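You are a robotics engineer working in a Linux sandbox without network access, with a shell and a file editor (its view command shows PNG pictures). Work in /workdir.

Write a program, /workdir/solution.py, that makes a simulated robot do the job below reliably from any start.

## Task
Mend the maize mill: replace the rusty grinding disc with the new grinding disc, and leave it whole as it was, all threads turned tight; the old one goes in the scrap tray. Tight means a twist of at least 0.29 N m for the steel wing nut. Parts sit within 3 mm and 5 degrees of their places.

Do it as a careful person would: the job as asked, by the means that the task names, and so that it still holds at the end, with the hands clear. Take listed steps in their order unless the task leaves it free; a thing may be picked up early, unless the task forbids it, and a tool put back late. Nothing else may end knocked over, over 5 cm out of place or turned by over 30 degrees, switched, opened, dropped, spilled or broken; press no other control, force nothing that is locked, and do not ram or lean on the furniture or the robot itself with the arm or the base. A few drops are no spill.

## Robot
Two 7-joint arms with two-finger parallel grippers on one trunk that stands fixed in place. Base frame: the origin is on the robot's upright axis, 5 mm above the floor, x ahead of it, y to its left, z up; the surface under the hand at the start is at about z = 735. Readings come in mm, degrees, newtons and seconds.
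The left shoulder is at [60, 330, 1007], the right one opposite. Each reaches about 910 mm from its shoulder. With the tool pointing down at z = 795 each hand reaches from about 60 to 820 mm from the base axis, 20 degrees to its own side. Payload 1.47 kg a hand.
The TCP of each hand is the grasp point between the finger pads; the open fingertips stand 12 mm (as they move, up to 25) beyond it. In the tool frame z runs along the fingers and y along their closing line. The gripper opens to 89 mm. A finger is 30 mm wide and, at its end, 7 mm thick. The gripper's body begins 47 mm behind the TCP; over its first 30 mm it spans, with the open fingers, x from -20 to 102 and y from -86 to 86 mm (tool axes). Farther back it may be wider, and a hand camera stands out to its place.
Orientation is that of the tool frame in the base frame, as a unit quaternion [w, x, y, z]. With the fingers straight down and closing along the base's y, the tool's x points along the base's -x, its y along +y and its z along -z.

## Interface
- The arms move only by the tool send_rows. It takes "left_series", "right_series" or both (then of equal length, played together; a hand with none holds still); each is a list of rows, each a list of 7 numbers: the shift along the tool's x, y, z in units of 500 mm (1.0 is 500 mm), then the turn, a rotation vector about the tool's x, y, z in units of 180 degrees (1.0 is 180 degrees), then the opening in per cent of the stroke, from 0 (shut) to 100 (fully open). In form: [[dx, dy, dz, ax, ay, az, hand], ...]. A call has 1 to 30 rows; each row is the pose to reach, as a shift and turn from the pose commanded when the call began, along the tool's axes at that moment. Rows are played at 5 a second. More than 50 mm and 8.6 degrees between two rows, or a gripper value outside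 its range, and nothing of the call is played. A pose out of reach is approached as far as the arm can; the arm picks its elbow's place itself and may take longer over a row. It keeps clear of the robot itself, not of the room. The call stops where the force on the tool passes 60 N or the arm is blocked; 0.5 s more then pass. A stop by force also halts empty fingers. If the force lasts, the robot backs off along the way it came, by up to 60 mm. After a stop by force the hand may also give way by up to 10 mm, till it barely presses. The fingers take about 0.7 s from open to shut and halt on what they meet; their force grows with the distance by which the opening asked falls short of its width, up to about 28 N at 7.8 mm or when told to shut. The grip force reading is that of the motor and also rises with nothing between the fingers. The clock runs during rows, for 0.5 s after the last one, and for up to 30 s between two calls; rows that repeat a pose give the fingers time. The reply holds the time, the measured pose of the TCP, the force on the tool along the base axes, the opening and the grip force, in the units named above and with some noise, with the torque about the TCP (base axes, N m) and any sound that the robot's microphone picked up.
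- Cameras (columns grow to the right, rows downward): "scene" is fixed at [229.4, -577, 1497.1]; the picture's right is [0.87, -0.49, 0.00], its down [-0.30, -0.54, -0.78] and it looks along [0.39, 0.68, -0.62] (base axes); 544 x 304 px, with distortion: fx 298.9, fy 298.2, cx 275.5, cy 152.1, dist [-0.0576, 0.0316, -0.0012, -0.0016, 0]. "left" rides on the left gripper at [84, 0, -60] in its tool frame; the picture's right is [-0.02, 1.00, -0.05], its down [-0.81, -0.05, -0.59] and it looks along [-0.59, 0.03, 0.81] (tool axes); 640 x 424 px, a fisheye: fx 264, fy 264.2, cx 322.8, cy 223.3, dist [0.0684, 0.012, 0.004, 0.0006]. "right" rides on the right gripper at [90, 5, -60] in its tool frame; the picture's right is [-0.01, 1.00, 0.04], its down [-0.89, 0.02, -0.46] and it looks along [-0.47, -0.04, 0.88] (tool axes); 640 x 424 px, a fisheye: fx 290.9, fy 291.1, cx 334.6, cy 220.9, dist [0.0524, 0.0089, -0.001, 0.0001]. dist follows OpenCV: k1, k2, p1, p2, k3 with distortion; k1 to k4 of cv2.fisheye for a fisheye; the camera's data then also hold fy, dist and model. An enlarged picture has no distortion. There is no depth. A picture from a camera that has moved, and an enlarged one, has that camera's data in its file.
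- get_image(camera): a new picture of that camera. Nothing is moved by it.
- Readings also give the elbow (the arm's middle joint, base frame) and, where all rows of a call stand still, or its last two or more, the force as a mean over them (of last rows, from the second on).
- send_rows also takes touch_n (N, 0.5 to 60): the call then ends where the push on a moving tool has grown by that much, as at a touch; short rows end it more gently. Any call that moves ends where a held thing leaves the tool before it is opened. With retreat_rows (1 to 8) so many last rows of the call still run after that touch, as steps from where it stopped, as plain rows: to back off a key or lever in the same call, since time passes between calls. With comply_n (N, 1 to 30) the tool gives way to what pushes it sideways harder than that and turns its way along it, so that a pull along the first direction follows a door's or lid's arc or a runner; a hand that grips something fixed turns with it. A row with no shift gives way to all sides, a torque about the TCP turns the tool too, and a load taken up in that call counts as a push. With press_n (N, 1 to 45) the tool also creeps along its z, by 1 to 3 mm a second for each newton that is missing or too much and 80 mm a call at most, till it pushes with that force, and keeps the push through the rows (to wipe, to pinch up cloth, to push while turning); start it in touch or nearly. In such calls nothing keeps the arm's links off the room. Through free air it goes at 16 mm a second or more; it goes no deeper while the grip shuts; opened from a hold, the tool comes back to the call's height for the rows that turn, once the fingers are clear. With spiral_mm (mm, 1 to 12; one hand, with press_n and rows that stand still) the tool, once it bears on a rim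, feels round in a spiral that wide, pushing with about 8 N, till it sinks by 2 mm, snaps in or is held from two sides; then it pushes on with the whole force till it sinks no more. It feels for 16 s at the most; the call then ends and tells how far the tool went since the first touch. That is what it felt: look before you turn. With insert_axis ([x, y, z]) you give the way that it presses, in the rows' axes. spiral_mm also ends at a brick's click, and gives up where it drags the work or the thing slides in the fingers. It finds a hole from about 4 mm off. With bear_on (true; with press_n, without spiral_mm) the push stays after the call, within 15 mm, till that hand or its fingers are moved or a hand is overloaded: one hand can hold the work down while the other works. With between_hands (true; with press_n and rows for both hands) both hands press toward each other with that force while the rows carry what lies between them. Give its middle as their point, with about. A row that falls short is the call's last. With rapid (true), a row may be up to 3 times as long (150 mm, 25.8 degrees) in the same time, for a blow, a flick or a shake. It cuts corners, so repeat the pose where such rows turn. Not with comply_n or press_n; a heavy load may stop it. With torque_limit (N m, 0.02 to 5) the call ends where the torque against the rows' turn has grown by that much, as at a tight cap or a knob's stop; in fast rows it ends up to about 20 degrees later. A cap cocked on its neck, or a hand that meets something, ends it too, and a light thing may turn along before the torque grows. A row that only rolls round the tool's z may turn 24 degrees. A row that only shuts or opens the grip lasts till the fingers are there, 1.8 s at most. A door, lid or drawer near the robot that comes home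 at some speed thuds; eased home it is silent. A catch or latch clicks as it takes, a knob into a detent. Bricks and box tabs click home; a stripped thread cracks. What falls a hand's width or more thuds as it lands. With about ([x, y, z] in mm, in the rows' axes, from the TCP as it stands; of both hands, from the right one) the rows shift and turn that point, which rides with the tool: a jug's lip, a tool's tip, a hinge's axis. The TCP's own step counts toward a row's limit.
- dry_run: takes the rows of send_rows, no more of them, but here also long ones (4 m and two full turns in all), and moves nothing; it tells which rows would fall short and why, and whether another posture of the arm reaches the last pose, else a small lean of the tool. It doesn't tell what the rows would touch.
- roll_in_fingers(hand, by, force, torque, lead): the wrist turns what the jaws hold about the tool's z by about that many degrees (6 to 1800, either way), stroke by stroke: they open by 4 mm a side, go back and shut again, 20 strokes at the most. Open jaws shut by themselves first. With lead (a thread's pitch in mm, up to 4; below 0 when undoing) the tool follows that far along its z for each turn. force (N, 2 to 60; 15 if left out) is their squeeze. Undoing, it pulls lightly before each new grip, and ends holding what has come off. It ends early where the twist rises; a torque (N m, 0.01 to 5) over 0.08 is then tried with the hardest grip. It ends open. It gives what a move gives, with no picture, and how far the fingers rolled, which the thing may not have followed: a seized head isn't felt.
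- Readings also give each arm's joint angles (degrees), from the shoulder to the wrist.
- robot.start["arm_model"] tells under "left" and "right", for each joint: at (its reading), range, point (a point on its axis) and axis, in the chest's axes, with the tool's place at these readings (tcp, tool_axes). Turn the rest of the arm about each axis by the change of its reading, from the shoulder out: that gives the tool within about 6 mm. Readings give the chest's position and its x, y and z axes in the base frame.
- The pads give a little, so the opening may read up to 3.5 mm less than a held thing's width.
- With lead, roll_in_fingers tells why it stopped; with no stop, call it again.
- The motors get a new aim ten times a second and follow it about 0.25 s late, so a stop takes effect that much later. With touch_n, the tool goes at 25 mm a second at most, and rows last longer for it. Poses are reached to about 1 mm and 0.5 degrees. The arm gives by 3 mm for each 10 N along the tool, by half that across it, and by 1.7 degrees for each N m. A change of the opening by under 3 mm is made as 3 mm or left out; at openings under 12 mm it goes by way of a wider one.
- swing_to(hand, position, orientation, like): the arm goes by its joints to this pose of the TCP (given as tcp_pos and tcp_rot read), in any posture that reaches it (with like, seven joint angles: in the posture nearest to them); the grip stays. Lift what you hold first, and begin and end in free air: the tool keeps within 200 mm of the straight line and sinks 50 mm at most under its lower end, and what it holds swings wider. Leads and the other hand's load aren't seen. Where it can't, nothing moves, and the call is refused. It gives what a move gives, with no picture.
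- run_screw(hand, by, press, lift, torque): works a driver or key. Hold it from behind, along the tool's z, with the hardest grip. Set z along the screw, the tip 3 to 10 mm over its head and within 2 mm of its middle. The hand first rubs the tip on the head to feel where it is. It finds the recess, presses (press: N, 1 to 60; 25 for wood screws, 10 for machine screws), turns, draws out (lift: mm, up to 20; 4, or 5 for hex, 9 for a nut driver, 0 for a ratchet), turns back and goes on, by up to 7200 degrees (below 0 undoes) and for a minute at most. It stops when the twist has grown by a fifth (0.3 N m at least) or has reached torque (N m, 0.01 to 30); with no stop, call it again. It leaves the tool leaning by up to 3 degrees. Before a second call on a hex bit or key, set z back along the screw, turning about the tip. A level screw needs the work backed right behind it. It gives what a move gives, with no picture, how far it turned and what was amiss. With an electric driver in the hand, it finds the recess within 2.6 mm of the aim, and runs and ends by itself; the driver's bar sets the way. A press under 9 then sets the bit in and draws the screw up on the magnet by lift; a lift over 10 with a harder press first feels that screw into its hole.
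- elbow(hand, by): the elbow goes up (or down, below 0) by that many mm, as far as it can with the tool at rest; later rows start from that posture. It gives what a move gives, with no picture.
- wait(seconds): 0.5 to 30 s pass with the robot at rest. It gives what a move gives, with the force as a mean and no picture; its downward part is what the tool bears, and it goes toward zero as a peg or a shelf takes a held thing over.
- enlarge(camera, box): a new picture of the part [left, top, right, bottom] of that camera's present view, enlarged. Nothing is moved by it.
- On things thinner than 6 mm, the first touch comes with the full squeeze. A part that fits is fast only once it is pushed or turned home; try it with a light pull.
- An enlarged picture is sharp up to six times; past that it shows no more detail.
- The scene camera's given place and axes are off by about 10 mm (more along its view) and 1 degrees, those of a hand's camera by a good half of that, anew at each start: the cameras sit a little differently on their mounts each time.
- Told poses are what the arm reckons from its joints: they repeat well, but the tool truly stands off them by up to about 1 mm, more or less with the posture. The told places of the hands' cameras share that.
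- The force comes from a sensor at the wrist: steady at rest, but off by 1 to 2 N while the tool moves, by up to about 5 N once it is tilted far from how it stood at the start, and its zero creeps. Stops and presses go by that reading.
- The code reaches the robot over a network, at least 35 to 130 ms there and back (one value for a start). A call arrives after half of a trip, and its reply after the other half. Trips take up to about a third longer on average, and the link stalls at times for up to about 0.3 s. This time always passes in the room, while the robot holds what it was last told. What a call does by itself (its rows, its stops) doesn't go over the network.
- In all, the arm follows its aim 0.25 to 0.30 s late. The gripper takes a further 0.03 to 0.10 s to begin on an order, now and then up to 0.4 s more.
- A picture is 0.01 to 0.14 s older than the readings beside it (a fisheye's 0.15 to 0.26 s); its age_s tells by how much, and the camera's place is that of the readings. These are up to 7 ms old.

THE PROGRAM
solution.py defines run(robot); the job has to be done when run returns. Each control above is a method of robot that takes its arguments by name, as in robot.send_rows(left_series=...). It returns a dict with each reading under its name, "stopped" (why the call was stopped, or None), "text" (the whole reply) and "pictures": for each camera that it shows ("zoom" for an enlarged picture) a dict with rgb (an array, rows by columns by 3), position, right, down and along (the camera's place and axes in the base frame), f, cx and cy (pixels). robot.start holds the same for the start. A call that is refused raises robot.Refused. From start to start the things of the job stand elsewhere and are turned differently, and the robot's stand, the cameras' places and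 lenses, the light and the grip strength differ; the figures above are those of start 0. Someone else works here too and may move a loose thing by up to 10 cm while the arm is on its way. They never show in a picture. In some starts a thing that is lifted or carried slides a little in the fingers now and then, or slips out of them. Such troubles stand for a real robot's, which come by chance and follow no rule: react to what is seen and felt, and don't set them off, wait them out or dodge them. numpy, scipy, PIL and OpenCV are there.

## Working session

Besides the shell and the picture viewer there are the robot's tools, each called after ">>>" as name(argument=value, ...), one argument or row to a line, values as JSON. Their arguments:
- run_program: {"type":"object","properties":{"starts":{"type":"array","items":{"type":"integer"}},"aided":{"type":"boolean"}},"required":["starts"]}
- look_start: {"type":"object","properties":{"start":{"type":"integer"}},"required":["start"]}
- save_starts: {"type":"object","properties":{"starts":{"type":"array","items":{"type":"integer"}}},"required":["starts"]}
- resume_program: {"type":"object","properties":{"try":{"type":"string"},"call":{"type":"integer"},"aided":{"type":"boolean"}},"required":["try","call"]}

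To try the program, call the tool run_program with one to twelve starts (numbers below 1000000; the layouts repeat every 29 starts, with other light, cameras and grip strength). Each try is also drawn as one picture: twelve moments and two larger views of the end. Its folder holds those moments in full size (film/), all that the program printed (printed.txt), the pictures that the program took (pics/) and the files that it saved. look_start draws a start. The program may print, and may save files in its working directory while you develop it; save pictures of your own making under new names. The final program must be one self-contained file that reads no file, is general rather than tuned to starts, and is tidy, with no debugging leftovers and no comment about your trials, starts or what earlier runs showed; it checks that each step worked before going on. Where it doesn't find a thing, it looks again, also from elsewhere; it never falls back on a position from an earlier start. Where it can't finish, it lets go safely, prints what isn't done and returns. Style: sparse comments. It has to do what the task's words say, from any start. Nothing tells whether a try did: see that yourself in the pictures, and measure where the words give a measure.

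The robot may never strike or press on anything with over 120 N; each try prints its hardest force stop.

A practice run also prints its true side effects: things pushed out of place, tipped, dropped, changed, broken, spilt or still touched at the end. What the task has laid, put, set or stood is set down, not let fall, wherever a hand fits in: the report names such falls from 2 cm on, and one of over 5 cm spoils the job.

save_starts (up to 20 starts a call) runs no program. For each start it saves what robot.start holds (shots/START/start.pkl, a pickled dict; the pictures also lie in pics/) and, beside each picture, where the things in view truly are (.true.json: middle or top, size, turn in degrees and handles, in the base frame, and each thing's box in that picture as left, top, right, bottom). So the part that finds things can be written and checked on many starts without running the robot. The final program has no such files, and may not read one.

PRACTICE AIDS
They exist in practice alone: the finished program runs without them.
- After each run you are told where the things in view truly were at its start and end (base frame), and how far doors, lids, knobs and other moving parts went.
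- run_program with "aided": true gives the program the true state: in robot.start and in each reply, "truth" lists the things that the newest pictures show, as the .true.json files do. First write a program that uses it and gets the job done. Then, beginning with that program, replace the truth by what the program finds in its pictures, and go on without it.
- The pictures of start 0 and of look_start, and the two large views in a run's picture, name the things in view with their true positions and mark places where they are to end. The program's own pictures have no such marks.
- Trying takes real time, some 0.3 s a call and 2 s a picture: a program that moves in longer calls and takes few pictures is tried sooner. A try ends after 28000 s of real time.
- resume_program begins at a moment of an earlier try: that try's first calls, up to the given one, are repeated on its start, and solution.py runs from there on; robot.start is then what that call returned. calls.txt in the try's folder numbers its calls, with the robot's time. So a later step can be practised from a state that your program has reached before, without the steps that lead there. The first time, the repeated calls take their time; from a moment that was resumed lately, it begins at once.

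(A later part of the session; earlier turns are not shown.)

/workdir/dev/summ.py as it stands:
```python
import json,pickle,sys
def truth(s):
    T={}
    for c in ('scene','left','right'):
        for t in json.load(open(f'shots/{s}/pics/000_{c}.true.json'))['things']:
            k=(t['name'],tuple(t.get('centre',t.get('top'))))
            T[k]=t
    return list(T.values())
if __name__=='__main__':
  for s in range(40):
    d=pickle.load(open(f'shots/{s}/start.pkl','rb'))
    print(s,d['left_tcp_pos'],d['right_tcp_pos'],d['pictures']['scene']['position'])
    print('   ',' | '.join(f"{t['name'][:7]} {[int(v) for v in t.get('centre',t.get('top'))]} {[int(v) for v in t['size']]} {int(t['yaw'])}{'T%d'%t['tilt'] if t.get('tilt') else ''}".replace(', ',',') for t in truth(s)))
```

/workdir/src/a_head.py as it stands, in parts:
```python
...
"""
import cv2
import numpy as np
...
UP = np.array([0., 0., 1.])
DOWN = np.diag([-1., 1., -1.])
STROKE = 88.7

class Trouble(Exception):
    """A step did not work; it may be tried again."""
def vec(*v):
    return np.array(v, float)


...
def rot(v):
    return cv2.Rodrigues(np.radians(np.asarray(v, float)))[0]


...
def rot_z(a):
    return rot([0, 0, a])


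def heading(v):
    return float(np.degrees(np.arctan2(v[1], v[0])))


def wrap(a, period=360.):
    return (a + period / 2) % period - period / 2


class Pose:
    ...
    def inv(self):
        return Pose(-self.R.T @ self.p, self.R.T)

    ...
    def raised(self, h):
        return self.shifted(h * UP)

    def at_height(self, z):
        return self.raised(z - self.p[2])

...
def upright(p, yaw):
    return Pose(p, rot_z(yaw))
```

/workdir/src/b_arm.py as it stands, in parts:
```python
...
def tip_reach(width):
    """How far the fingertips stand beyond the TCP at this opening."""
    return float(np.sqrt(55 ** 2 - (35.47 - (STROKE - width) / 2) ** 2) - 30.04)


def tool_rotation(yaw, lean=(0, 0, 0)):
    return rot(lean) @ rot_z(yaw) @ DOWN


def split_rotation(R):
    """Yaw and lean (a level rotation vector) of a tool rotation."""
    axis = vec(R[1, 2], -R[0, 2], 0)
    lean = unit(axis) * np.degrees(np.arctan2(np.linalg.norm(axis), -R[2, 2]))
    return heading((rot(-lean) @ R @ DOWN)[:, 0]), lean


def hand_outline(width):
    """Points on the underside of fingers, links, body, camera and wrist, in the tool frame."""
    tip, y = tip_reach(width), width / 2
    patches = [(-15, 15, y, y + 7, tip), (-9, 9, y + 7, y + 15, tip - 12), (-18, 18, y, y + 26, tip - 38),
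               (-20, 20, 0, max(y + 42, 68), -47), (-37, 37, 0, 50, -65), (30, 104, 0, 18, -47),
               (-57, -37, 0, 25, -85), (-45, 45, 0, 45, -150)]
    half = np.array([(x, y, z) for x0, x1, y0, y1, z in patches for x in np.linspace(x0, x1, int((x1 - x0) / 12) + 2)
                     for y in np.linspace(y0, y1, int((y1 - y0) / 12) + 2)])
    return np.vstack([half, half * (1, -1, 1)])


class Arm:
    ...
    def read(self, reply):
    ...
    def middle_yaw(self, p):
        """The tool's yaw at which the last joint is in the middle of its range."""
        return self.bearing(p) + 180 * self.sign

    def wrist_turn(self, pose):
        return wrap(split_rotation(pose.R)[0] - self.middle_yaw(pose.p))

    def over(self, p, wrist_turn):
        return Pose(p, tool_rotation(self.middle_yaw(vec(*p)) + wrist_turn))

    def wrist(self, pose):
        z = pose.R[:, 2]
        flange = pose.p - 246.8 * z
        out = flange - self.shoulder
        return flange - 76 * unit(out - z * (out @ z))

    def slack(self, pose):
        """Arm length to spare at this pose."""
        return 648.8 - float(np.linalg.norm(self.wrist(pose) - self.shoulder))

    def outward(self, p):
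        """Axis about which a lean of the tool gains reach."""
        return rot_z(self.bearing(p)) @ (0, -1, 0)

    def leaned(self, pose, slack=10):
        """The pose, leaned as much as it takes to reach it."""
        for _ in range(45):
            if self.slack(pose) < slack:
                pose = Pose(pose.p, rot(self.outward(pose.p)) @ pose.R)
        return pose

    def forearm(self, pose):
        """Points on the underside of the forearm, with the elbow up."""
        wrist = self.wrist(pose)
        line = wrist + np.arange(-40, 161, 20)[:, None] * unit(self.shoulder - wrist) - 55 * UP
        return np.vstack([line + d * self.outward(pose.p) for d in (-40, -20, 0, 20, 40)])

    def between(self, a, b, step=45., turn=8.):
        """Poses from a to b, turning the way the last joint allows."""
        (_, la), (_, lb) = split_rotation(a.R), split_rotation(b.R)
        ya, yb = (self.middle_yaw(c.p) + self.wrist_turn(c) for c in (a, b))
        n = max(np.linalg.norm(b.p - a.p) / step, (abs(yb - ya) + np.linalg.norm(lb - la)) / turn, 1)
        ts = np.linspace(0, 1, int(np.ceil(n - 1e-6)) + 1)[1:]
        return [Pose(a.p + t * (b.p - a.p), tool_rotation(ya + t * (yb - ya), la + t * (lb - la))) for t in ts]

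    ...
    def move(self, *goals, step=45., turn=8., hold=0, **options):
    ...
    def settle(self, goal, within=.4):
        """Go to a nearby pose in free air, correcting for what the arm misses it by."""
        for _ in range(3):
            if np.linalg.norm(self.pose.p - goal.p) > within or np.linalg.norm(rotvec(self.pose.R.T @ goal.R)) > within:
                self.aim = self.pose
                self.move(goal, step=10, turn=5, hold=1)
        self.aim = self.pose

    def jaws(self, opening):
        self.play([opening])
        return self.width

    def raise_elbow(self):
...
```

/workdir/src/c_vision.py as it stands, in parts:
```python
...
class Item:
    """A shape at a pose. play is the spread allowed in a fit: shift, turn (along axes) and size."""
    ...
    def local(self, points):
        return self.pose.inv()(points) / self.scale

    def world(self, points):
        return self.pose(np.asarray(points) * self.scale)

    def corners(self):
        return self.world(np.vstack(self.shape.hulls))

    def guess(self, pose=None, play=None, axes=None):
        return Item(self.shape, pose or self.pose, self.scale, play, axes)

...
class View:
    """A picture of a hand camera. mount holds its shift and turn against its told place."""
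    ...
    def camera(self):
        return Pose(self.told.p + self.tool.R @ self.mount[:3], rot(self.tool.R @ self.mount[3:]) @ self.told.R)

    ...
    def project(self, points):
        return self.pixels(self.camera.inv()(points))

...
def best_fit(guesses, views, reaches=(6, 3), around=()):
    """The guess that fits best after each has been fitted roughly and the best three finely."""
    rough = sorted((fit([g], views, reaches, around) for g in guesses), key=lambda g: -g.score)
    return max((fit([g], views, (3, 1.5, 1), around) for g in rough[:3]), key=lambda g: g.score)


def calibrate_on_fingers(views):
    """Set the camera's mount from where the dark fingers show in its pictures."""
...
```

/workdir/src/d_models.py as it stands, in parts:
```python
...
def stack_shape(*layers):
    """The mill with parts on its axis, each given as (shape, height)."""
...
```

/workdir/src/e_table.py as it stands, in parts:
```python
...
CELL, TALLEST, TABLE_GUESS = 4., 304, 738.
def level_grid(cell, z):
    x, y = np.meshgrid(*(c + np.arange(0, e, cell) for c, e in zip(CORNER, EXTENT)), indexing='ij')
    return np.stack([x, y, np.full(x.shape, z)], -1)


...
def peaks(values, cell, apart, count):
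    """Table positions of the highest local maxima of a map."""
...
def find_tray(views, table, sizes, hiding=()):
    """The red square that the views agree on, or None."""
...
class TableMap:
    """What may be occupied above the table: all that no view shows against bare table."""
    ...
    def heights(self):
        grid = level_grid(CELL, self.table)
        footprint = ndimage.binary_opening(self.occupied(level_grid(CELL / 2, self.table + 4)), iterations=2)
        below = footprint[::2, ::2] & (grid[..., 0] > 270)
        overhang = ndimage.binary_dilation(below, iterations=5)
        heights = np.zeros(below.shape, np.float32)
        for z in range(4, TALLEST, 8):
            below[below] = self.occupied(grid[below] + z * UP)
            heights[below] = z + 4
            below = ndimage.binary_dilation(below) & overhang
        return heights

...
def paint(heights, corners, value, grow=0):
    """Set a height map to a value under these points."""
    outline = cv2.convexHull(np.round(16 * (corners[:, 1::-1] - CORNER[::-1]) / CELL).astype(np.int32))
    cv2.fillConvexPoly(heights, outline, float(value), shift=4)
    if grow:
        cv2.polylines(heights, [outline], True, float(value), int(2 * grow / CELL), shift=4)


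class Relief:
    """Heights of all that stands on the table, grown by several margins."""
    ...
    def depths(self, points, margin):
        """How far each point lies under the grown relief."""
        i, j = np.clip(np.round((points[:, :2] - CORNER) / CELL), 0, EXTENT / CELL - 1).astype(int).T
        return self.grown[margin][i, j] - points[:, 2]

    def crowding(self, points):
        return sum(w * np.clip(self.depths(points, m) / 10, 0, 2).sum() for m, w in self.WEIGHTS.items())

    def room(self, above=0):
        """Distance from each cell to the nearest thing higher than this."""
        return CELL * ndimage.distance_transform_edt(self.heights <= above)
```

View /workdir/dev/s.jpg

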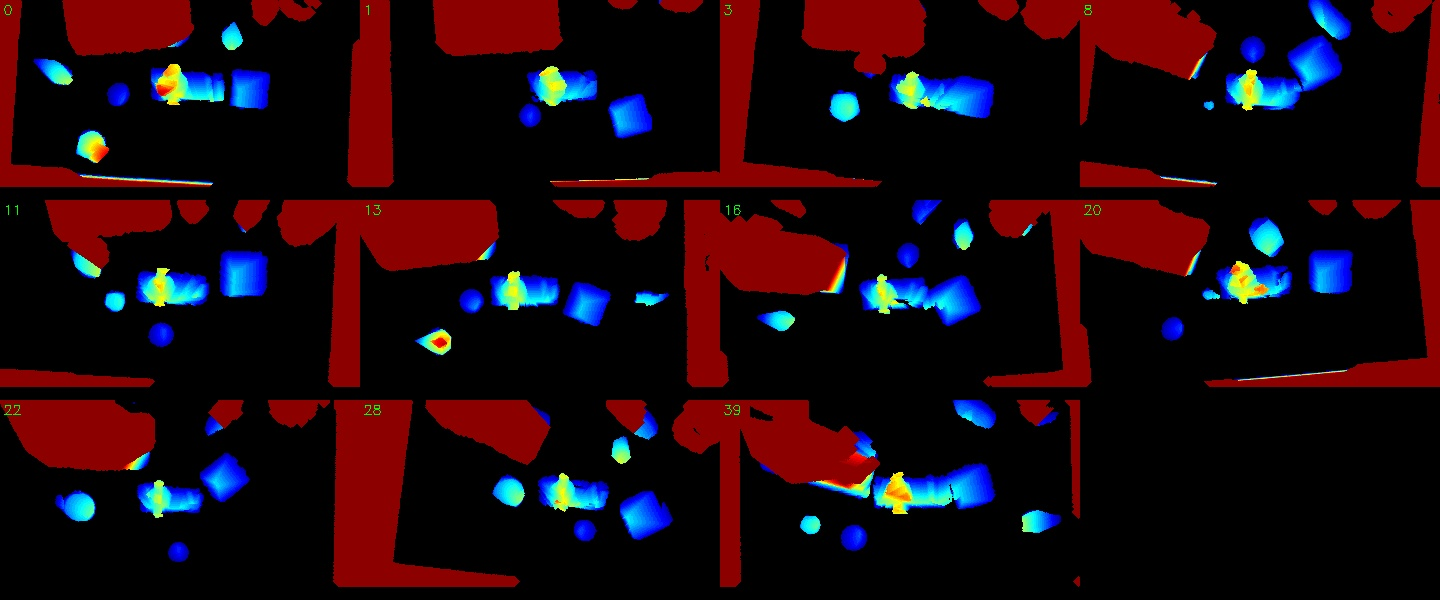

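```bash
cd /workdir && python - <<'E'
import sys; sys.path.insert(0,'dev')
from summ import truth
o=[]
for s in range(40):
    T=truth(s); g=lambda n:[t for t in T if n in t['name']]
    try: o.append(int(g('rusty')[0]['yaw']-g('bridge')[0]['yaw']))
    except Exception: o.append(None)
print(o); print(sorted({t['name'] for s in range(40) for t in truth(s)}))
p='/workdir/src/e_table.py'; s=open(p).read()
s=s.replace('''        below = footprint[::2, ::2] & (grid[..., 0] > 270)
''','''        in_front = np.logical_and.accumulate(footprint[::2, ::2] | (grid[..., 0] < 250)) & (grid[..., 0] < 380)
        below = footprint[::2, ::2] & ~ndimage.binary_dilation(in_front, iterations=2)
''').replace("heights = np.zeros(below.shape, np.float32)","heights = in_front.astype(np.float32)")
open(p,'w').write(s)
E
cat > src/f_hand.py <<'E'


# ---------------------------------------------------------------- parts and hands

# width and tips: opening and fingertip height of the grip; across: tool yaw against the part (None if round);
# guide: top of the stud or pin that the part goes over.
Kind = namedtuple('Kind', 'shape width tips across symmetry guide')
WING_NUT = Kind(NUT, 41.6, 7., 90, 180, STUD_TOP)
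CROSS_BAR = Kind(BRIDGE, 5.7, 42., 0, 180, STUD_TOP)
THRUST_CUP = Kind(CUP, 23.9, 4.2, None, 0, PIN_TOP)
GRINDING_DISC = Kind(DISC, 34., 11.5, None, 90, PIN_TOP)


def grip_pose(middle, floor, width, yaw, pitch):
    """Tool pose with the pads at the middle and the lowest corner of the fingertips at the floor's height."""
    R, tip = tool_rotation(yaw) @ rot([0, pitch, 0]), tip_reach(width)
    low = -np.sign(R[2, 0])
    contact = R @ (low * min(abs(pitch) / 3, 8), 0, tip - 5)
    return Pose(middle - contact, R).at_height(floor - (R @ (low * 15, 0, tip))[2])


class Part(Item):
    def __init__(self, name, kind, mill, seat):
        super().__init__(kind.shape, Pose(mill.world(seat), mill.pose.R), mill.scale)
        self.name, self.kind, self.seat = name, kind, self.pose
        self.width = kind.width * self.scale
        self.guide_top = mill.world(kind.guide * UP)[2]
        self.mounted = True

    def grip_yaws(self):
        return np.arange(0, 360, 15) if self.kind.across is None else self.pose.yaw + self.kind.across + vec(0, 180)

    def grip(self, yaw, pitch):
        yaw = min(self.grip_yaws(), key=lambda a: abs(wrap(a - yaw)))
        tips = self.world(self.kind.tips * UP)
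        return grip_pose(tips, tips[2], self.width, yaw, pitch)

    def turned(self, step):
        """Its pose at all yaws that look different."""
        return [Pose(self.pose.p, rot_z(wrap(a, self.kind.symmetry or 1)) @ self.pose.R)
                for a in range(0, self.kind.symmetry or 1, step)]

    def seats(self):
        step = {CROSS_BAR: 360, GRINDING_DISC: 90}.get(self.kind, 30)
        return [self.seat * Pose(R=rot_z(a)) for a in range(0, 360, step)]


class Hand(Arm):
    """An arm with its camera. in_hand is the held part's pose in the tool frame."""

    def __init__(self, robot, side):
        super().__init__(robot, side)
        self.mount = np.zeros(6)
        self.first = View(robot.start['pictures'][side], self.pose, self.width, self.mount)
        self.held = self.in_hand = None

    def view(self, picture):
        view = View(picture, None, self.width, self.mount)
        view.tool = view.told * self.first.told.inv() * self.first.tool
        return view

    def look(self):
        return self.view(self.robot.get_image(camera=self.side)['pictures'][self.side])

    def zoom(self, points, margin):
        points = (np.reshape(points, (-1, 1, 3)) + margin * np.r_[np.eye(3), -np.eye(3)]).reshape(-1, 3)
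        at = self.first.project((self.first.tool * self.pose.inv())(points))
        half = np.clip(np.ptp(at, axis=0).max() / 2, 53, 190)
        middle = np.clip((at.min(0) + at.max(0)) / 2, half, self.first.size - half)
        box = [int(v) for v in np.r_[middle - half, middle + half]]
        return self.view(self.robot.enlarge(camera=self.side, box=box)['pictures']['zoom'])

    def finger_views(self):
        views = []
        for opening in (10, 45, STROKE):
            self.move(opening, hold=1)
            views.append(self.zoom(self.pose([(0, side * self.width / 2, 5) for side in (-1, 1)]), 28))
        return views

    def body(self, pose, opening):
        """Points on the underside of the arm and what it holds."""
        points = [pose(hand_outline(round(opening))), self.forearm(pose)]
        if self.held:
            points.append((pose * self.in_hand)(self.held.shape.points[::3] * self.held.scale))
        return np.vstack(points)

    def effort(self, pose, opening, relief):
        """How awkward it is to work at this pose; infinite where it can't be done."""
        turn = abs(self.wrist_turn(pose))
        if turn > 163 or self.slack(pose.raised(45)) < 10 or self.slack(pose) < 14:
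            return np.inf
        outline = pose(hand_outline(round(opening)))
        if outline[:, 2].min() < relief.table + .5:
            return np.inf
        return relief.crowding(np.vstack([outline, self.forearm(pose)])) + turn / 50 + max(turn - 140, 0) / 2

    def check_hold(self):
        if self.held and self.width < max(.3 * self.held.width, 2.5):
            part, self.held = self.held, None
            part.pose = self.pose * self.in_hand
            raise Trouble(f'the {part.name} slipped out of the fingers')

    def inspect(self, around=()):
        """See how the held part lies in the fingers."""
        self.check_hold()
        part = self.held
        part.pose = self.pose * self.in_hand
        view = self.zoom(part.corners(), 8)
        play = 4, .7, 3, 1.5, 6, 3 * bool(part.kind.symmetry)
        found = fit([part.guess(view.tool * self.in_hand, play, view.tool.R)], [view], (4, 2.5, 1.5, 1), around)
        if found.score < GOOD_FIT:
            pads = Pose([0, 0, tip_reach(self.width) - 5])
            slides = [pads * Pose([x, 0, z], rot([0, a, 0])) * pads.inv()
                      for x in (-5, 0, 5) for z in (0, 5) for a in (-24, -12, 0, 12, 24)]
            guesses = [part.guess(view.tool * slide * self.in_hand, play, view.tool.R) for slide in slides]
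            found = max(found, best_fit(guesses, [view], (5, 3), around), key=lambda g: g.score)
        part.score = found.score
        if found.score > POOR_FIT:
            self.in_hand = view.tool.inv() * found.pose
        part.pose = view.tool * self.in_hand
        return view
E
cat > src/g_bench.py <<'E'


# ---------------------------------------------------------------- finding things and moving among them

class Bench:
    SURVEY_HEIGHT = 1130.

    def __init__(self, robot):
        self.left, self.right = Hand(robot, 'left'), Hand(robot, 'right')
        self.table, self.clutter = TABLE_GUESS, None
        self.mill, self.tray, self.parts = None, None, []

    def standing(self):
        held = self.left.held, self.right.held
        return [item for item in [self.mill, self.tray, *self.parts] if item and item not in held]

    def relief(self, without=None):
        return Relief(self.table, self.clutter, [item for item in self.standing() if item is not without])

    def overview(self, hand, *stations):
        """Pictures from high up, at stations given as x, y and turn of the wrist."""
        views = []
        for x, y, turn in stations:
            goal = hand.over([x, y, self.SURVEY_HEIGHT], turn)
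            if self.clutter is None:
                hand.move(goal, hold=1)
            else:
                self.travel(hand, goal)
            views.append(hand.look())
        return views

    def rest_pose(self, hand):
        return hand.over([380, 420 * hand.sign, self.SURVEY_HEIGHT], 0)

    def find_mill(self, views):
        spots = TableMap(views, self.table).spots(105, 42, (62, 72), 7)
        guesses = [Item(WHOLE_MILL, upright([*p, self.table], 0), 1., (15, 15, 8, 0, 0, 8, .05)) for p in spots]
        found = max((fit([g], views, (16, 10, 6, 4)) for g in guesses), key=lambda g: g.score, default=None)
        return found if found and found.score > .3 else None

    def survey(self):
        """Calibrate the cameras, map the table and measure the mill; gives the wide pictures."""
        left, right = self.left, self.right
        views = [right.first, *self.overview(right, (560, -230, 140))]
        calibrate_on_fingers(views + right.finger_views())
        views += self.overview(right, (560, -260, -100))
        right.move(self.rest_pose(right))
        own = [left.first, *self.overview(left, (560, 380, -150))]
        fingers = left.finger_views()
        own += self.overview(left, (580, 330, 90), (540, 120, 25))
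        calibrate_on_fingers(own[:3] + fingers)
        mill = self.find_mill(views + own)
        if mill is None:
            own += self.overview(left, (560, 0, -60), (500, 200, -130), (620, 220, 130))
            mill = self.find_mill(views + own)
        if mill is None:
            raise Trouble('the mill was not found')
        self.mill, self.table = mill, mill.pose.p[2]
        self.clutter = TableMap(views + own, self.table).heights()
        self.feel_table(left)
        close = []
        for turn in (-140, -55, 30, 120):
            self.travel(left, left.over(mill.world(MILL_TOP * UP) + 55 * UP, turn), STROKE)
            close.append(left.zoom(mill.corners(), 5))
            own.append(left.look())
        mill.pose, mill.play[2] = mill.pose.at_height(self.table), .15
        fit([mill], close + own + fingers, (8, 5, 3, 2, 1.5, 1), calibrate=True)
        if mill.score < POOR_FIT:
            raise Trouble('the mill could not be measured')
        fit([mill.guess(play=(1, 1, 1))], views, (6, 4, 3), calibrate=True)
        self.mill = Item(MILL, mill.pose, mill.scale)
        return views + own

    def feel_table(self, hand):
        spot = self.free_spots(25)[0]
        touch = hand.over(spot + tip_reach(20) * UP, 0)
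        self.travel(hand, touch.raised(20), 20)
        if hand.move(touch.raised(-14), step=2, touch_n=4):
            raise Trouble('the table was not felt')
        self.table = hand.pose.p[2] - tip_reach(hand.width)
        hand.move(touch.raised(40))

    def map_clutter(self, table_map):
        """Heights of all that has no model of its own."""
        self.clutter = table_map.heights()
        for item in self.standing():
            if item is not self.mill and item.pose.p[2] < self.table + 20:
                paint(self.clutter, item.corners(), 0, 10)
        limit = np.full_like(self.clutter, TALLEST)
        paint(limit, self.mill.corners(), 96 * self.mill.scale, 28)
        self.clutter = np.minimum(self.clutter, limit)

    def free_spots(self, radius, hands=None):
        """Bare places in easy reach, the best first."""
        relief, grid = self.relief(), level_grid(CELL, self.table)
        merit = 1000 + 6 * np.minimum(relief.room() - radius, 50) + 2 * np.minimum(relief.room(62), 150)
        merit -= .3 * np.linalg.norm(grid - self.mill.pose.p, axis=2)
        for hand in hands or [self.left]:
            distance = np.linalg.norm((grid - hand.shoulder)[..., :2], axis=2)
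            merit -= 4 * np.maximum(np.abs(distance - 490) - 130, 0)
        return [vec(*p, self.table) for p in peaks(merit * (relief.room() > radius + 10), CELL, 40, 3)]

    def travel(self, hand, goal, opening=None):
        """Up, across above everything on the way, and down; by feel where things are near."""
        relief = self.relief()
        widest = max(hand.width, opening or 0)
        step = 30 if hand.held else 45

        def lift(poses, margin):
            return max(0, *(relief.depths(hand.body(hand.leaned(p), widest), margin).max() for p in poses))

        def run(*stations):
            legs = zip((hand.aim,) + stations, stations)
            path = [hand.leaned(p) for a, b in legs for p in hand.between(a, b, step)]
            done = hand.move(*path, *([opening] if opening else []), hold=1)
            hand.check_hold()
            return done

        for _ in range(3):
            cruise = max(hand.aim.p[2], goal.p[2])
            for _ in range(2):
                cruise += lift([p.at_height(cruise) for p in hand.between(hand.aim, goal, 14, 8)], 20)
            if run(hand.aim.at_height(cruise), goal.at_height(cruise)):
                hand.raise_elbow()
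                clear = goal.at_height(min(goal.p[2] + lift([goal], 12), cruise))
                if run(clear) and (clear.p[2] < goal.p[2] + .5 or hand.move(hand.leaned(goal), step=5, hold=1, touch_n=5)):
                    return
            hand.check_hold()
            hand.move(hand.aim.raised(15))
            hand.raise_elbow()
        raise Trouble(f'the {hand.side} hand could not get to its place')

    def observe(self, hand, part):
        """Look closely at a part that should be near its last place; False if it isn't."""
        view = hand.zoom(part.corners(), 5 if part.mounted else 15)
        around = [item for item in self.standing() if item is not part]
        shift = .7 if part.mounted else 10
        play = shift, shift, 1, 0, 0, 20 * bool(part.kind.symmetry)
        poses = part.turned(20) if part.kind is WING_NUT or not part.mounted else [part.pose]
        found = best_fit([part.guess(p, play) for p in poses], [view], (4, 3) if part.mounted else (10, 6, 3), around)
        part.score = found.score
        if found.score > POOR_FIT:
            part.pose = found.pose
        return found.score > POOR_FIT

    def search(self, hand, part):
        raise Trouble(f'the {part.name} was not found')
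E
cat > src/h_job.py <<'E'


# ---------------------------------------------------------------- the job

class Job(Bench):
    def find_everything(self):
        views = self.survey()
        mill = self.mill
        self.nuts = [Part(name + ' wing nut', WING_NUT, mill, (x, 0, NUT_SEAT))
                     for name, x in (('near', -STUD_X), ('far', STUD_X))]
        self.bridge = Part('bridge', CROSS_BAR, mill, BRIDGE_SEAT * UP)
        self.cup = Part('brass cup', THRUST_CUP, mill, CUP_SEAT * UP)
        self.old, self.new = (Part(name + ' disc', GRINDING_DISC, mill, DISC_SEAT * UP) for name in ('rusty', 'new'))
        self.parts = [*self.nuts, self.bridge, self.cup, self.old, self.new]
        self.tray = find_tray(views, self.table, range(132, 170, 6))
        table_map = TableMap(views, self.table)
        guesses = [self.new.guess(upright([*p, self.table], 0), (10, 10)) for p in table_map.spots(4, 42, (52, 60))]
        self.new.pose = max((fit([g], views, (10, 6, 3)) for g in guesses), key=lambda g: g.score).pose
        self.new.mounted = False
        self.map_clutter(table_map)

    def choose_grip(self, hand, part, goals):
        """Yaw and pitch of the handiest grip that also lets the part be put at one of the goals."""
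        relief, opening = self.relief(part), part.width + 18
        best, least = None, np.inf
        for pitch in (0, 7, -7, 14, -14, 21, -21, 28, -28):
            for yaw in part.grip_yaws():
                grip = part.grip(yaw, pitch)
                effort = 3 * abs(pitch)
                if effort < least:
                    effort += hand.effort(grip, opening, relief)
                if effort < least:
                    effort += min(hand.effort(goal * part.pose.inv() * grip, opening, relief) for goal in goals)
                if effort < least:
                    best, least = (yaw, pitch), effort
        if best is None:
            raise Trouble(f'the {part.name} is out of reach')
        return best

    def choose_goal(self, hand, goals):
        relief = self.relief()
        efforts = [hand.effort(goal * hand.in_hand.inv(), hand.width + 16, relief) for goal in goals]
        return goals[int(np.argmin(efforts))] if min(efforts, default=np.inf) < np.inf else None

    def take(self, hand, part, goals):
        opening = part.width + 18
        for _ in range(5):
            expected, (yaw, pitch) = part.pose, self.choose_grip(hand, part, goals)
            self.travel(hand, part.grip(yaw, pitch).raised(38), opening)
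            if not self.observe(hand, part):
                self.search(hand, part)
            elif np.linalg.norm(part.pose.p - expected.p) < 8 and abs(wrap(part.pose.yaw - expected.yaw)) < 10:
                break
        grip = part.grip(yaw, pitch)
        hand.settle(grip.raised(24), .8)
        if not hand.move(grip, step=5, hold=1, touch_n=5):
            hand.move(grip.raised(38))
            raise Trouble(f'the fingers met something on their way to the {part.name}')
        if abs(hand.jaws(0) - part.width) > 3:
            hand.move(opening, grip.raised(38))
            raise Trouble(f'the fingers missed the {part.name}')
        self.lift(hand, part)

    def lift(self, hand, part):
        rise = part.guide_top + 10 - part.pose.p[2] if part.mounted else 25
        hand.held, hand.in_hand, part.mounted = part, hand.pose.inv() * part.pose, False
        hand.move(hand.aim.raised(rise), step=6, hold=1)
        hand.inspect(self.standing())

    def release(self, hand, rise=38):
        part, hand.held = hand.held, None
        hand.move(hand.width + 14, hand.aim.raised(rise), step=15, hold=1)
        return part

    def set_down(self, hand, goal):
        self.travel(hand, goal.raised(20) * hand.in_hand.inv())
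        hand.inspect(self.standing())
        hand.settle(goal.raised(12) * hand.in_hand.inv(), 1.5)
        hand.move(hand.aim.raised(-20), step=2, touch_n=4)
        hand.check_hold()
        pose = hand.pose * hand.in_hand
        if abs(pose.p[2] - goal.p[2]) > 5:
            hand.move(hand.aim.raised(20))
            raise Trouble(f'the {hand.held.name} did not come to rest where it should')
        hand.held.pose = upright([*pose.p[:2], goal.p[2]], pose.yaw)
        part = self.release(hand)
        if not self.observe(hand, part):
            self.search(hand, part)

    def parking(self, part, hands=None):
        radius = np.linalg.norm(part.shape.points[:, :2], axis=1).max() * part.scale
        return [upright(p, yaw) for p in self.free_spots(radius, hands)[:1] for yaw in range(0, 360, 30)]

    def park(self, hand, hands=None):
        goal = self.choose_goal(hand, self.parking(hand.held, hands))
        if goal is None:
            raise Trouble(f'there is no room for the {hand.held.name}')
        self.set_down(hand, goal)

    def remove(self, part):
        if part.mounted:
            if part.kind is WING_NUT:
                self.unscrew(self.left, part)
            else:
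                self.take(self.left, part, self.parking(part))
            self.park(self.left, [self.left, self.right] if part is self.old else None)

    def tray_goals(self):
        return [self.tray.pose * upright(TRAY_FLOOR * UP, a) for a in range(0, 360, 15)]

    def scrap(self, part):
        hand = self.right
        self.travel(self.left, self.rest_pose(self.left))
        self.take(hand, part, self.tray_goals())
        self.set_down(hand, self.choose_goal(hand, self.tray_goals()))
        self.travel(hand, self.rest_pose(hand))

    def aim_over_seat(self, hand, goal):
        """Line the held part up above its seat, seeing it and the mill in the same pictures."""
        part = hand.held
        above = goal.at_height(part.guide_top + 6)
        hand.settle(above * hand.in_hand.inv(), 1)
        views = [hand.inspect(self.standing()), hand.look()]
        layers = [(p.shape, self.mill.local(p.seat.p)[2]) for p in self.parts if p.mounted and p.kind is not WING_NUT]
        mill = fit([Item(stack_shape(*layers), self.mill.pose, self.mill.scale, (1.5, 1.5, .7, 0, 0, .5))],
                   views, (3, 2, 1.2), [part])
        hand.settle(mill.pose * self.mill.pose.inv() * above * hand.in_hand.inv(), .3)

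    def insert(self, hand, goals, depth):
        """Lower the held part over its pin or studs till its foot is at this height."""
        part = hand.held
        goal = self.choose_goal(hand, goals)
        self.travel(hand, goal.at_height(part.guide_top + 16) * hand.in_hand.inv())

        def missing():
            hand.check_hold()
            return (hand.pose * hand.in_hand).p[2] - depth

        for _ in range(3):
            self.aim_over_seat(hand, goal)
            for _ in range(3):
                hand.move(hand.aim.raised(-missing() - 4), step=3, touch_n=5)
                if missing() < 2:
                    return
                hand.move(hold=3, press_n=10, spiral_mm=3, insert_axis=[float(v) for v in -hand.aim.R[2]])
            hand.move(hand.aim.raised(part.guide_top + 6 - depth - missing()), step=6)
        raise Trouble(f'the {part.name} did not go onto its seat')

    def install(self, part):
        hand = self.left
        self.take(hand, part, part.seats())
        self.insert(hand, part.seats(), part.seat.p[2])
        part.pose, part.mounted = part.seat, True
        self.release(hand)
        if not self.observe(hand, part):
            raise Trouble(f'the {part.name} is not seen in its seat')

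    def nut_grip(self, hand, nut, start, sweep):
        """Poses of a stroke on the wing tips, from this turn of the wrist on, leaning if reach is short."""
        axis = Pose(nut.pose.p)
        for lean in range(0, 20, 2):
            R = tool_rotation(hand.middle_yaw(axis.p) + start, rot_z(-sweep / 2) @ hand.outward(axis.p) * lean)
            grip = Pose((nut.kind.tips * nut.scale + lean / 4 + 5) * UP - R[:, 2] * (tip_reach(nut.width) - 5), R)
            if hand.slack((axis * grip).at_height(nut.guide_top + 40)) > 10:
                break
        return lambda a: axis * upright(PITCH * a / 360 * UP, a) * grip, lean > 0

    def nut_window(self, hand, nut):
        """The middle of the half turn of the wrist that passes farthest from other things."""
        relief = self.relief(nut)
        at = nut.pose.p + 30 * UP
        return min((0, -60, 60), key=lambda middle: abs(middle) / 3 + sum(
            relief.crowding(hand.body(hand.over(at, middle + a), 56)) for a in range(-90, 91, 30)))

    def next_stroke(self, hand, nut, way, window):
        """Path and length of the next stroke, given how the wings stand."""
        at = wrap(way * (nut.pose.yaw + 90 - hand.middle_yaw(nut.pose.p) - window) + 15, 180) - 15
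        path, leaning = self.nut_grip(hand, nut, window + way * at, way * (90 - at))
        if leaning and at < -15:
            return self.nut_grip(hand, nut, window + way * at, -way * at)[0], -way * at, True
        return path, way * (90 - at), leaning

    def stroke(self, hand, nut, way, window, speed=22.5, **options):
        """Take a new grip on the nut and turn it; False if the turn was stopped."""
        path, sweep, leaning = self.next_stroke(hand, nut, way, window)
        level = [] if leaning else [Pose(path(0).p, tool_rotation(split_rotation(hand.aim.R)[0]))]
        if not hand.move(nut.width + 14, *level, path(0), turn=8 if leaning else 22.5, hold=1) \
                or abs(hand.jaws(0) - nut.width) > 2.5:
            raise Trouble(f'the fingers missed the wings of the {nut.name}')
        return self.twist(hand, nut, path, sweep, min(speed, 8) if leaning else speed, **options)

    def twist(self, hand, nut, path, sweep, speed, **options):
        before = hand.pose
        angles = np.linspace(0, sweep, int(np.ceil(abs(sweep) / speed)) + 1)[1:]
        done = hand.play([path(a) for a in angles] + [path(sweep)], **options)
        turned = sweep / 2 + wrap(heading((hand.pose.R @ before.R.T)[:, 0]) - sweep / 2)
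        nut.pose = upright(nut.pose.p + PITCH * turned / 360 * UP, nut.pose.yaw + (sweep if done else turned))
        return done

    def pulls_off(self, hand):
        rest = hand.aim
        hand.move(rest.raised(3), hold=3)
        if hand.force[2] > -2:
            return True
        hand.move(rest)
        return False

    def reach_nut(self, hand, nut, way):
        window = self.nut_window(hand, nut)
        self.travel(hand, hand.over(nut.pose.p + 70 * UP, window), nut.width + 14)
        if not self.observe(hand, nut):
            raise Trouble(f'the {nut.name} is not seen on its stud')
        grip = self.next_stroke(hand, nut, way, window)[0](0)
        self.travel(hand, grip.raised(35))
        hand.settle(grip.raised(22), .6)
        if not hand.move(grip, step=5, touch_n=5):
            raise Trouble(f'the fingers met something on their way to the {nut.name}')
        return window

    def unscrew(self, hand, nut):
        window = self.reach_nut(hand, nut, 1)
        while nut.pose.p[2] < nut.seat.p[2] + 1.6 * THREAD_LENGTH:
            self.stroke(hand, nut, 1, window)
            if nut.pose.p[2] > nut.seat.p[2] + .75 * THREAD_LENGTH and self.pulls_off(hand):
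                return self.lift(hand, nut)
        raise Trouble(f'the {nut.name} did not come off')

    def screw_on(self, nut):
        hand = self.left
        start = nut.seat.p[2] + THREAD_LENGTH * nut.scale
        self.take(hand, nut, nut.seats())
        self.insert(hand, nut.seats(), start)
        nut.pose, nut.mounted = upright((hand.pose * hand.in_hand).p, (hand.pose * hand.in_hand).yaw), True
        hand.held = None
        window = self.nut_window(hand, nut)
        while nut.pose.p[2] > nut.seat.p[2] - 3:
            if not self.stroke(hand, nut, -1, window, 22.5 if nut.pose.p[2] > start - 6 else 8, torque_limit=.15):
                break
        self.tighten(hand, nut, window)

    def tighten(self, hand, nut, window):
        self.stroke(hand, nut, -1, window, 2, torque_limit=.42)
        hand.move(nut.width + 14, hand.aim.raised(40), step=15)

    def mend(self):
        self.find_everything()
        for part in (*self.nuts, self.bridge, self.cup, self.old):
            self.remove(part)
        self.scrap(self.old)
        for part in (self.new, self.cup, self.bridge):
            self.install(part)
        for nut in self.nuts:
            self.screw_on(nut)
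        self.travel(self.left, self.rest_pose(self.left))


def run(robot):
    Job(robot).mend()
E
sed -i 's/^import cv2$/from collections import namedtuple\nfrom functools import lru_cache\n\nimport cv2/; s/^STROKE = 88.7$/STROKE = 88.7\nPOOR_FIT, GOOD_FIT = .3, .45/' src/a_head.py
sed -i 's/^def hand_outline/@lru_cache(None)\ndef hand_outline/' src/b_arm.py
cat > dev/log.py <<'E'


# ---- development logging
import pickle, traceback, time, re
np.set_printoptions(suppress=True, precision=2, linewidth=250)
LOG = open('log.txt', 'w'); ST = dict(t=0., n=0, pic=0, depth=0, truth=None)
def log(*a): print('%6.1f %3d' % (ST['t'], ST['n']), ' ' * ST['depth'] + ' '.join(str(v) for v in a), file=LOG, flush=True)
def ps(p): return '%s y%.1f t%.1f' % (np.round(p.p, 1), p.yaw, p.tilt)
class Spy:
    def __init__(s, r): s.r = r; s.start = r.start; s.Refused = r.Refused
    def __getattr__(s, k):
        f = getattr(s.r, k)
        def g(**kw):
            try: o = f(**kw)
            except Exception as e: log('REFUSED', k, e); raise
            ST['n'] += 1; ST['t'] = o.get('time_s', ST['t'])
            if o.get('truth'): ST['truth'] = o['truth']
            if k not in ('get_image', 'enlarge'):
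                h = kw.get('hand') or ('left' if 'left_series' in kw else 'right')
                ex = [l for l in o['text'].split('\n') if not l.startswith(('left_', 'right_', 'chest', 'time', 'stops so'))]
                log('.', k[:4], h[0], len(kw.get(h + '_series', [])), {a: b for a, b in kw.items() if 'series' not in a and a not in ('hand', 'insert_axis')} or '', o[h + '_tcp_pos'], 'w', o[h + '_grip_width'], 'f', o[h + '_ft_force'], 'm', o[h + '_moment'], 'q', [int(q) for q in o[h + '_joint angles']], ' / '.join(ex)[:260])
            return o
        return g
def traced(cls, name, after=None):
    f = getattr(cls, name)
    def g(self, *a, **k):
        log('>', name, *[getattr(v, 'name', None) or getattr(v, 'side', None) or (np.round(v.p, 1) if isinstance(v, Pose) else round(v, 1) if isinstance(v, (int, float)) else '') for v in a]); ST['depth'] += 1
        try: r = f(self, *a, **k)
        except Trouble as e: log('TROUBLE', e); raise
        finally: ST['depth'] -= 1
        if after: after(self, r, *a)
        return r
    setattr(cls, name, g)
def tru(part):
    key = {'near': 'nut', 'far': 'nut', 'brass': 'cup'}.get(part.name.split()[0], part.name.split()[0])
    c = [t for t in ST['truth'] or [] if key in t['name']]
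    if not c: return ''
    t = min(c, key=lambda t: np.linalg.norm(t['centre'] - part.pose.p))
    return 'TRUE d %s y%s t%s' % (np.round(part.pose.p - [*t['centre'][:2], t['foot_top_z'][0]], 1), t['yaw'], t['tilt'])
_view = Hand.view
def view(self, picture):
    v = _view(self, picture); d = dict(picture); d['rgb'] = cv2.imencode('.jpg', v.rgb, [cv2.IMWRITE_JPEG_QUALITY, 95])[1]
    d.update(tool_p=v.tool.p, tool_R=v.tool.R, width=v.width, side=self.side, mount=self.mount.copy(), truth=ST['truth'], table=JOB[0].table,
             items=[(getattr(i, 'name', 'mill'), i.pose.p, i.pose.R, i.scale) for i in [JOB[0].mill, *JOB[0].parts] if i], held=self.held and self.held.name)
    pickle.dump(d, open('v%03d.pkl' % ST['pic'], 'wb')); log('pic', ST['pic']); ST['pic'] += 1
    return v
Hand.view = view
def seen(job, r, hand, part): log('= seen', part.name, 'score %.2f' % part.score, ps(part.pose), tru(part))
def held(hand, r, *a): p = hand.held; log('= held', p.name, 'score %.2f' % p.score, 'in_hand', hand.in_hand.p, 'axis', np.degrees(hand.in_hand.R[:2, 2]), 'yaw %.1f' % hand.in_hand.yaw, ps(p.pose), tru(p))
def found(job, r): log('= mill', ps(job.mill.pose), 's %.4f' % job.mill.scale, 'table %.1f' % job.table, 'mounts', job.left.mount, job.right.mount, 'tray', ps(job.tray.pose), 'new', ps(job.new.pose)); np.save('clutter.npy', job.clutter.astype(np.float16))
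def inserted(job, r, hand, *a): p = hand.held; log('= inserted', p.name, 'off seat', (hand.pose * hand.in_hand).p - p.seat.p)
def aimed(job, r, hand, *a): p = hand.held; log('= aimed', p.name, 'off seat', (hand.pose * hand.in_hand).p - p.seat.p, ps(hand.pose * hand.in_hand))
traced(Hand, 'inspect', held)
for n, f in dict(observe=seen, search=seen, find_everything=found, insert=inserted, aim_over_seat=aimed, choose_grip=lambda j, r, *a: log('= grip', r)).items(): traced(Job, n, f)
for n in 'travel take set_down remove scrap install unscrew screw_on tighten feel_table park'.split(): traced(Job, n)
JOB = []
_init = Job.__init__
def init(self, robot): JOB.append(self); _init(self, robot)
Job.__init__ = init
_run = run
def run(robot):
    try: _run(Spy(robot))
    except Exception: log(traceback.format_exc()); print(traceback.format_exc()[-300:])
    log('END')
E
cat > dev/exp1.py <<'E'

def tighten(self, hand, nut, window):
    log('torque curve')
    path, sweep, leaning = self.next_stroke(hand, nut, -1, window)
    hand.move(nut.width + 14, path(0), hold=2); hand.jaws(0)
    for a in range(3, 120, 3):
        hand.move(path(-a), hold=2); log('curve', a, 'yaw %.1f' % (split_rotation(hand.pose.R)[0] - self.mill.pose.yaw), hand.moment[2], hand.width)
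        if abs(hand.moment[2]) > (.5 if nut is self.nuts[0] else 2.5) or abs(hand.wrist_turn(hand.pose)) > 160: break
    hand.move(nut.width + 14, hand.aim.raised(40), step=15)
Job.tighten = tighten
E
cat > dev/build.sh <<'E'
#!/bin/bash
cd /workdir; cat src/[a-z]_*.py > solution.py
for f in "$@"; do cat dev/$f.py >> solution.py; done
python -m pyflakes solution.py 2>/dev/null || python -m py_compile solution.py; wc -l solution.py
E
chmod +x dev/build.sh; dev/build.sh log exp1; df -h /workdir | tail -1; du -sh runs
```

```text
[0, 0, 0, 0, 0, 0, 0, 0, 0, 0, 0, 0, 0, 0, 0, 0, 0, 0, 0, 0, 0, 0, 0, 0, 0, 0, 0, 0, 0, 0, 0, 0, 0, 0, 0, 0, 0, 0, 0, 0]
['bottle of bleach', 'box of flan powder', 'brass thrust cup', 'mill bridge', 'new grinding disc', 'press pillar', 'rusty grinding disc', 'scrap', 'scrap tray', 'steel wing nut', 'toilet roll']
1389 solution.py
/dev/vda        252G  1.8G   80G   3% /
350M	runs
```

>>> run_program(
  starts=[24,1],
  aided=true,
)

```text
start 24: the program ran to its end; ended at 514 s after 275 calls; force stops 0; side effects: none; picture: runs/008_start24/film.png
truly, at the start (base frame, mm): new grinding disc middle [501.0, 194.0, 744.0], turned -115.0 degrees; brass thrust cup middle [570.0, 2.0, 879.0], turned -89.0 degrees; mill bridge middle [570.0, 2.0, 906.0], turned -89.0 degrees; steel wing nut middle [500.0, 1.0, 909.0], turned -89.0 degrees; steel wing nut middle [640.0, 3.0, 909.0], turned -89.0 degrees; rusty grinding disc middle [570.0, 2.0, 859.0], turned -89.0 degrees; scrap top [476.0, -266.0, 737.0], turned -111.0 degrees
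truly, at the end (base frame, mm): new grinding disc middle [500.0, 192.0, 744.0], turned -114.0 degrees; brass thrust cup middle [344.0, 56.0, 742.0], turned -90.0 degrees; mill bridge middle [461.0, 368.0, 762.0], turned -90.0 degrees; steel wing nut middle [396.0, 133.0, 743.0], turned -120.0 degrees; steel wing nut middle [376.0, -113.0, 743.0], turned -153.0 degrees; rusty grinding disc middle [477.0, -268.0, 748.0], turned -155.0 degrees; scrap top [476.0, -266.0, 737.0], turned -111.0 degrees; leaflet middle [754.0, 335.0, 859.0], turned -78.0 degrees; scrap tray middle [476.0, -266.0, 746.0], turned -111.0 degrees
^^^^^^^^^^^^^^^^^^^^^^^^^^^^^^^^^^^^^^^^^^^^
  File "solution.py", line 1026, in run
    hand.check_hold()
    ~~~~~~~~~~~~~~~^^
  File "solution.py", line 890, in check_hold
    raise Trouble(f'the {part.name} slipped out of the fingers')
<run_path>.Trouble: the new disc slipped out of the fingers

start 1: the program ran to its end; ended at 1061 s after 548 calls; force stops 0; side effects: none; picture: runs/008_start1/film.png
truly, at the start (base frame, mm): new grinding disc middle [534.0, 101.0, 758.0], turned -101.0 degrees; brass thrust cup middle [649.0, 14.0, 890.0], turned -88.0 degrees; mill bridge middle [649.0, 14.0, 916.0], turned -88.0 degrees; steel wing nut middle [581.0, 12.0, 922.0], turned 70.0 degrees; steel wing nut middle [717.0, 16.0, 920.0], turned -88.0 degrees; rusty grinding disc middle [649.0, 14.0, 870.0], turned -88.0 degrees; scrap top [529.0, -307.0, 752.0], turned -74.0 degrees
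truly, at the end (base frame, mm): new grinding disc middle [649.0, 15.0, 870.0], turned -88.0 degrees; brass thrust cup middle [650.0, 15.0, 890.0], turned -28.0 degrees; mill bridge middle [650.0, 14.0, 916.0], turned -88.0 degrees; steel wing nut middle [581.0, 12.0, 920.0], turned 13.0 degrees; steel wing nut middle [717.0, 16.0, 920.0], turned -154.0 degrees; rusty grinding disc middle [530.0, -306.0, 763.0], turned -166.0 degrees; scrap top [529.0, -307.0, 752.0], turned -74.0 degrees; scrap tray middle [529.0, -307.0, 762.0], turned -74.0 degrees
```

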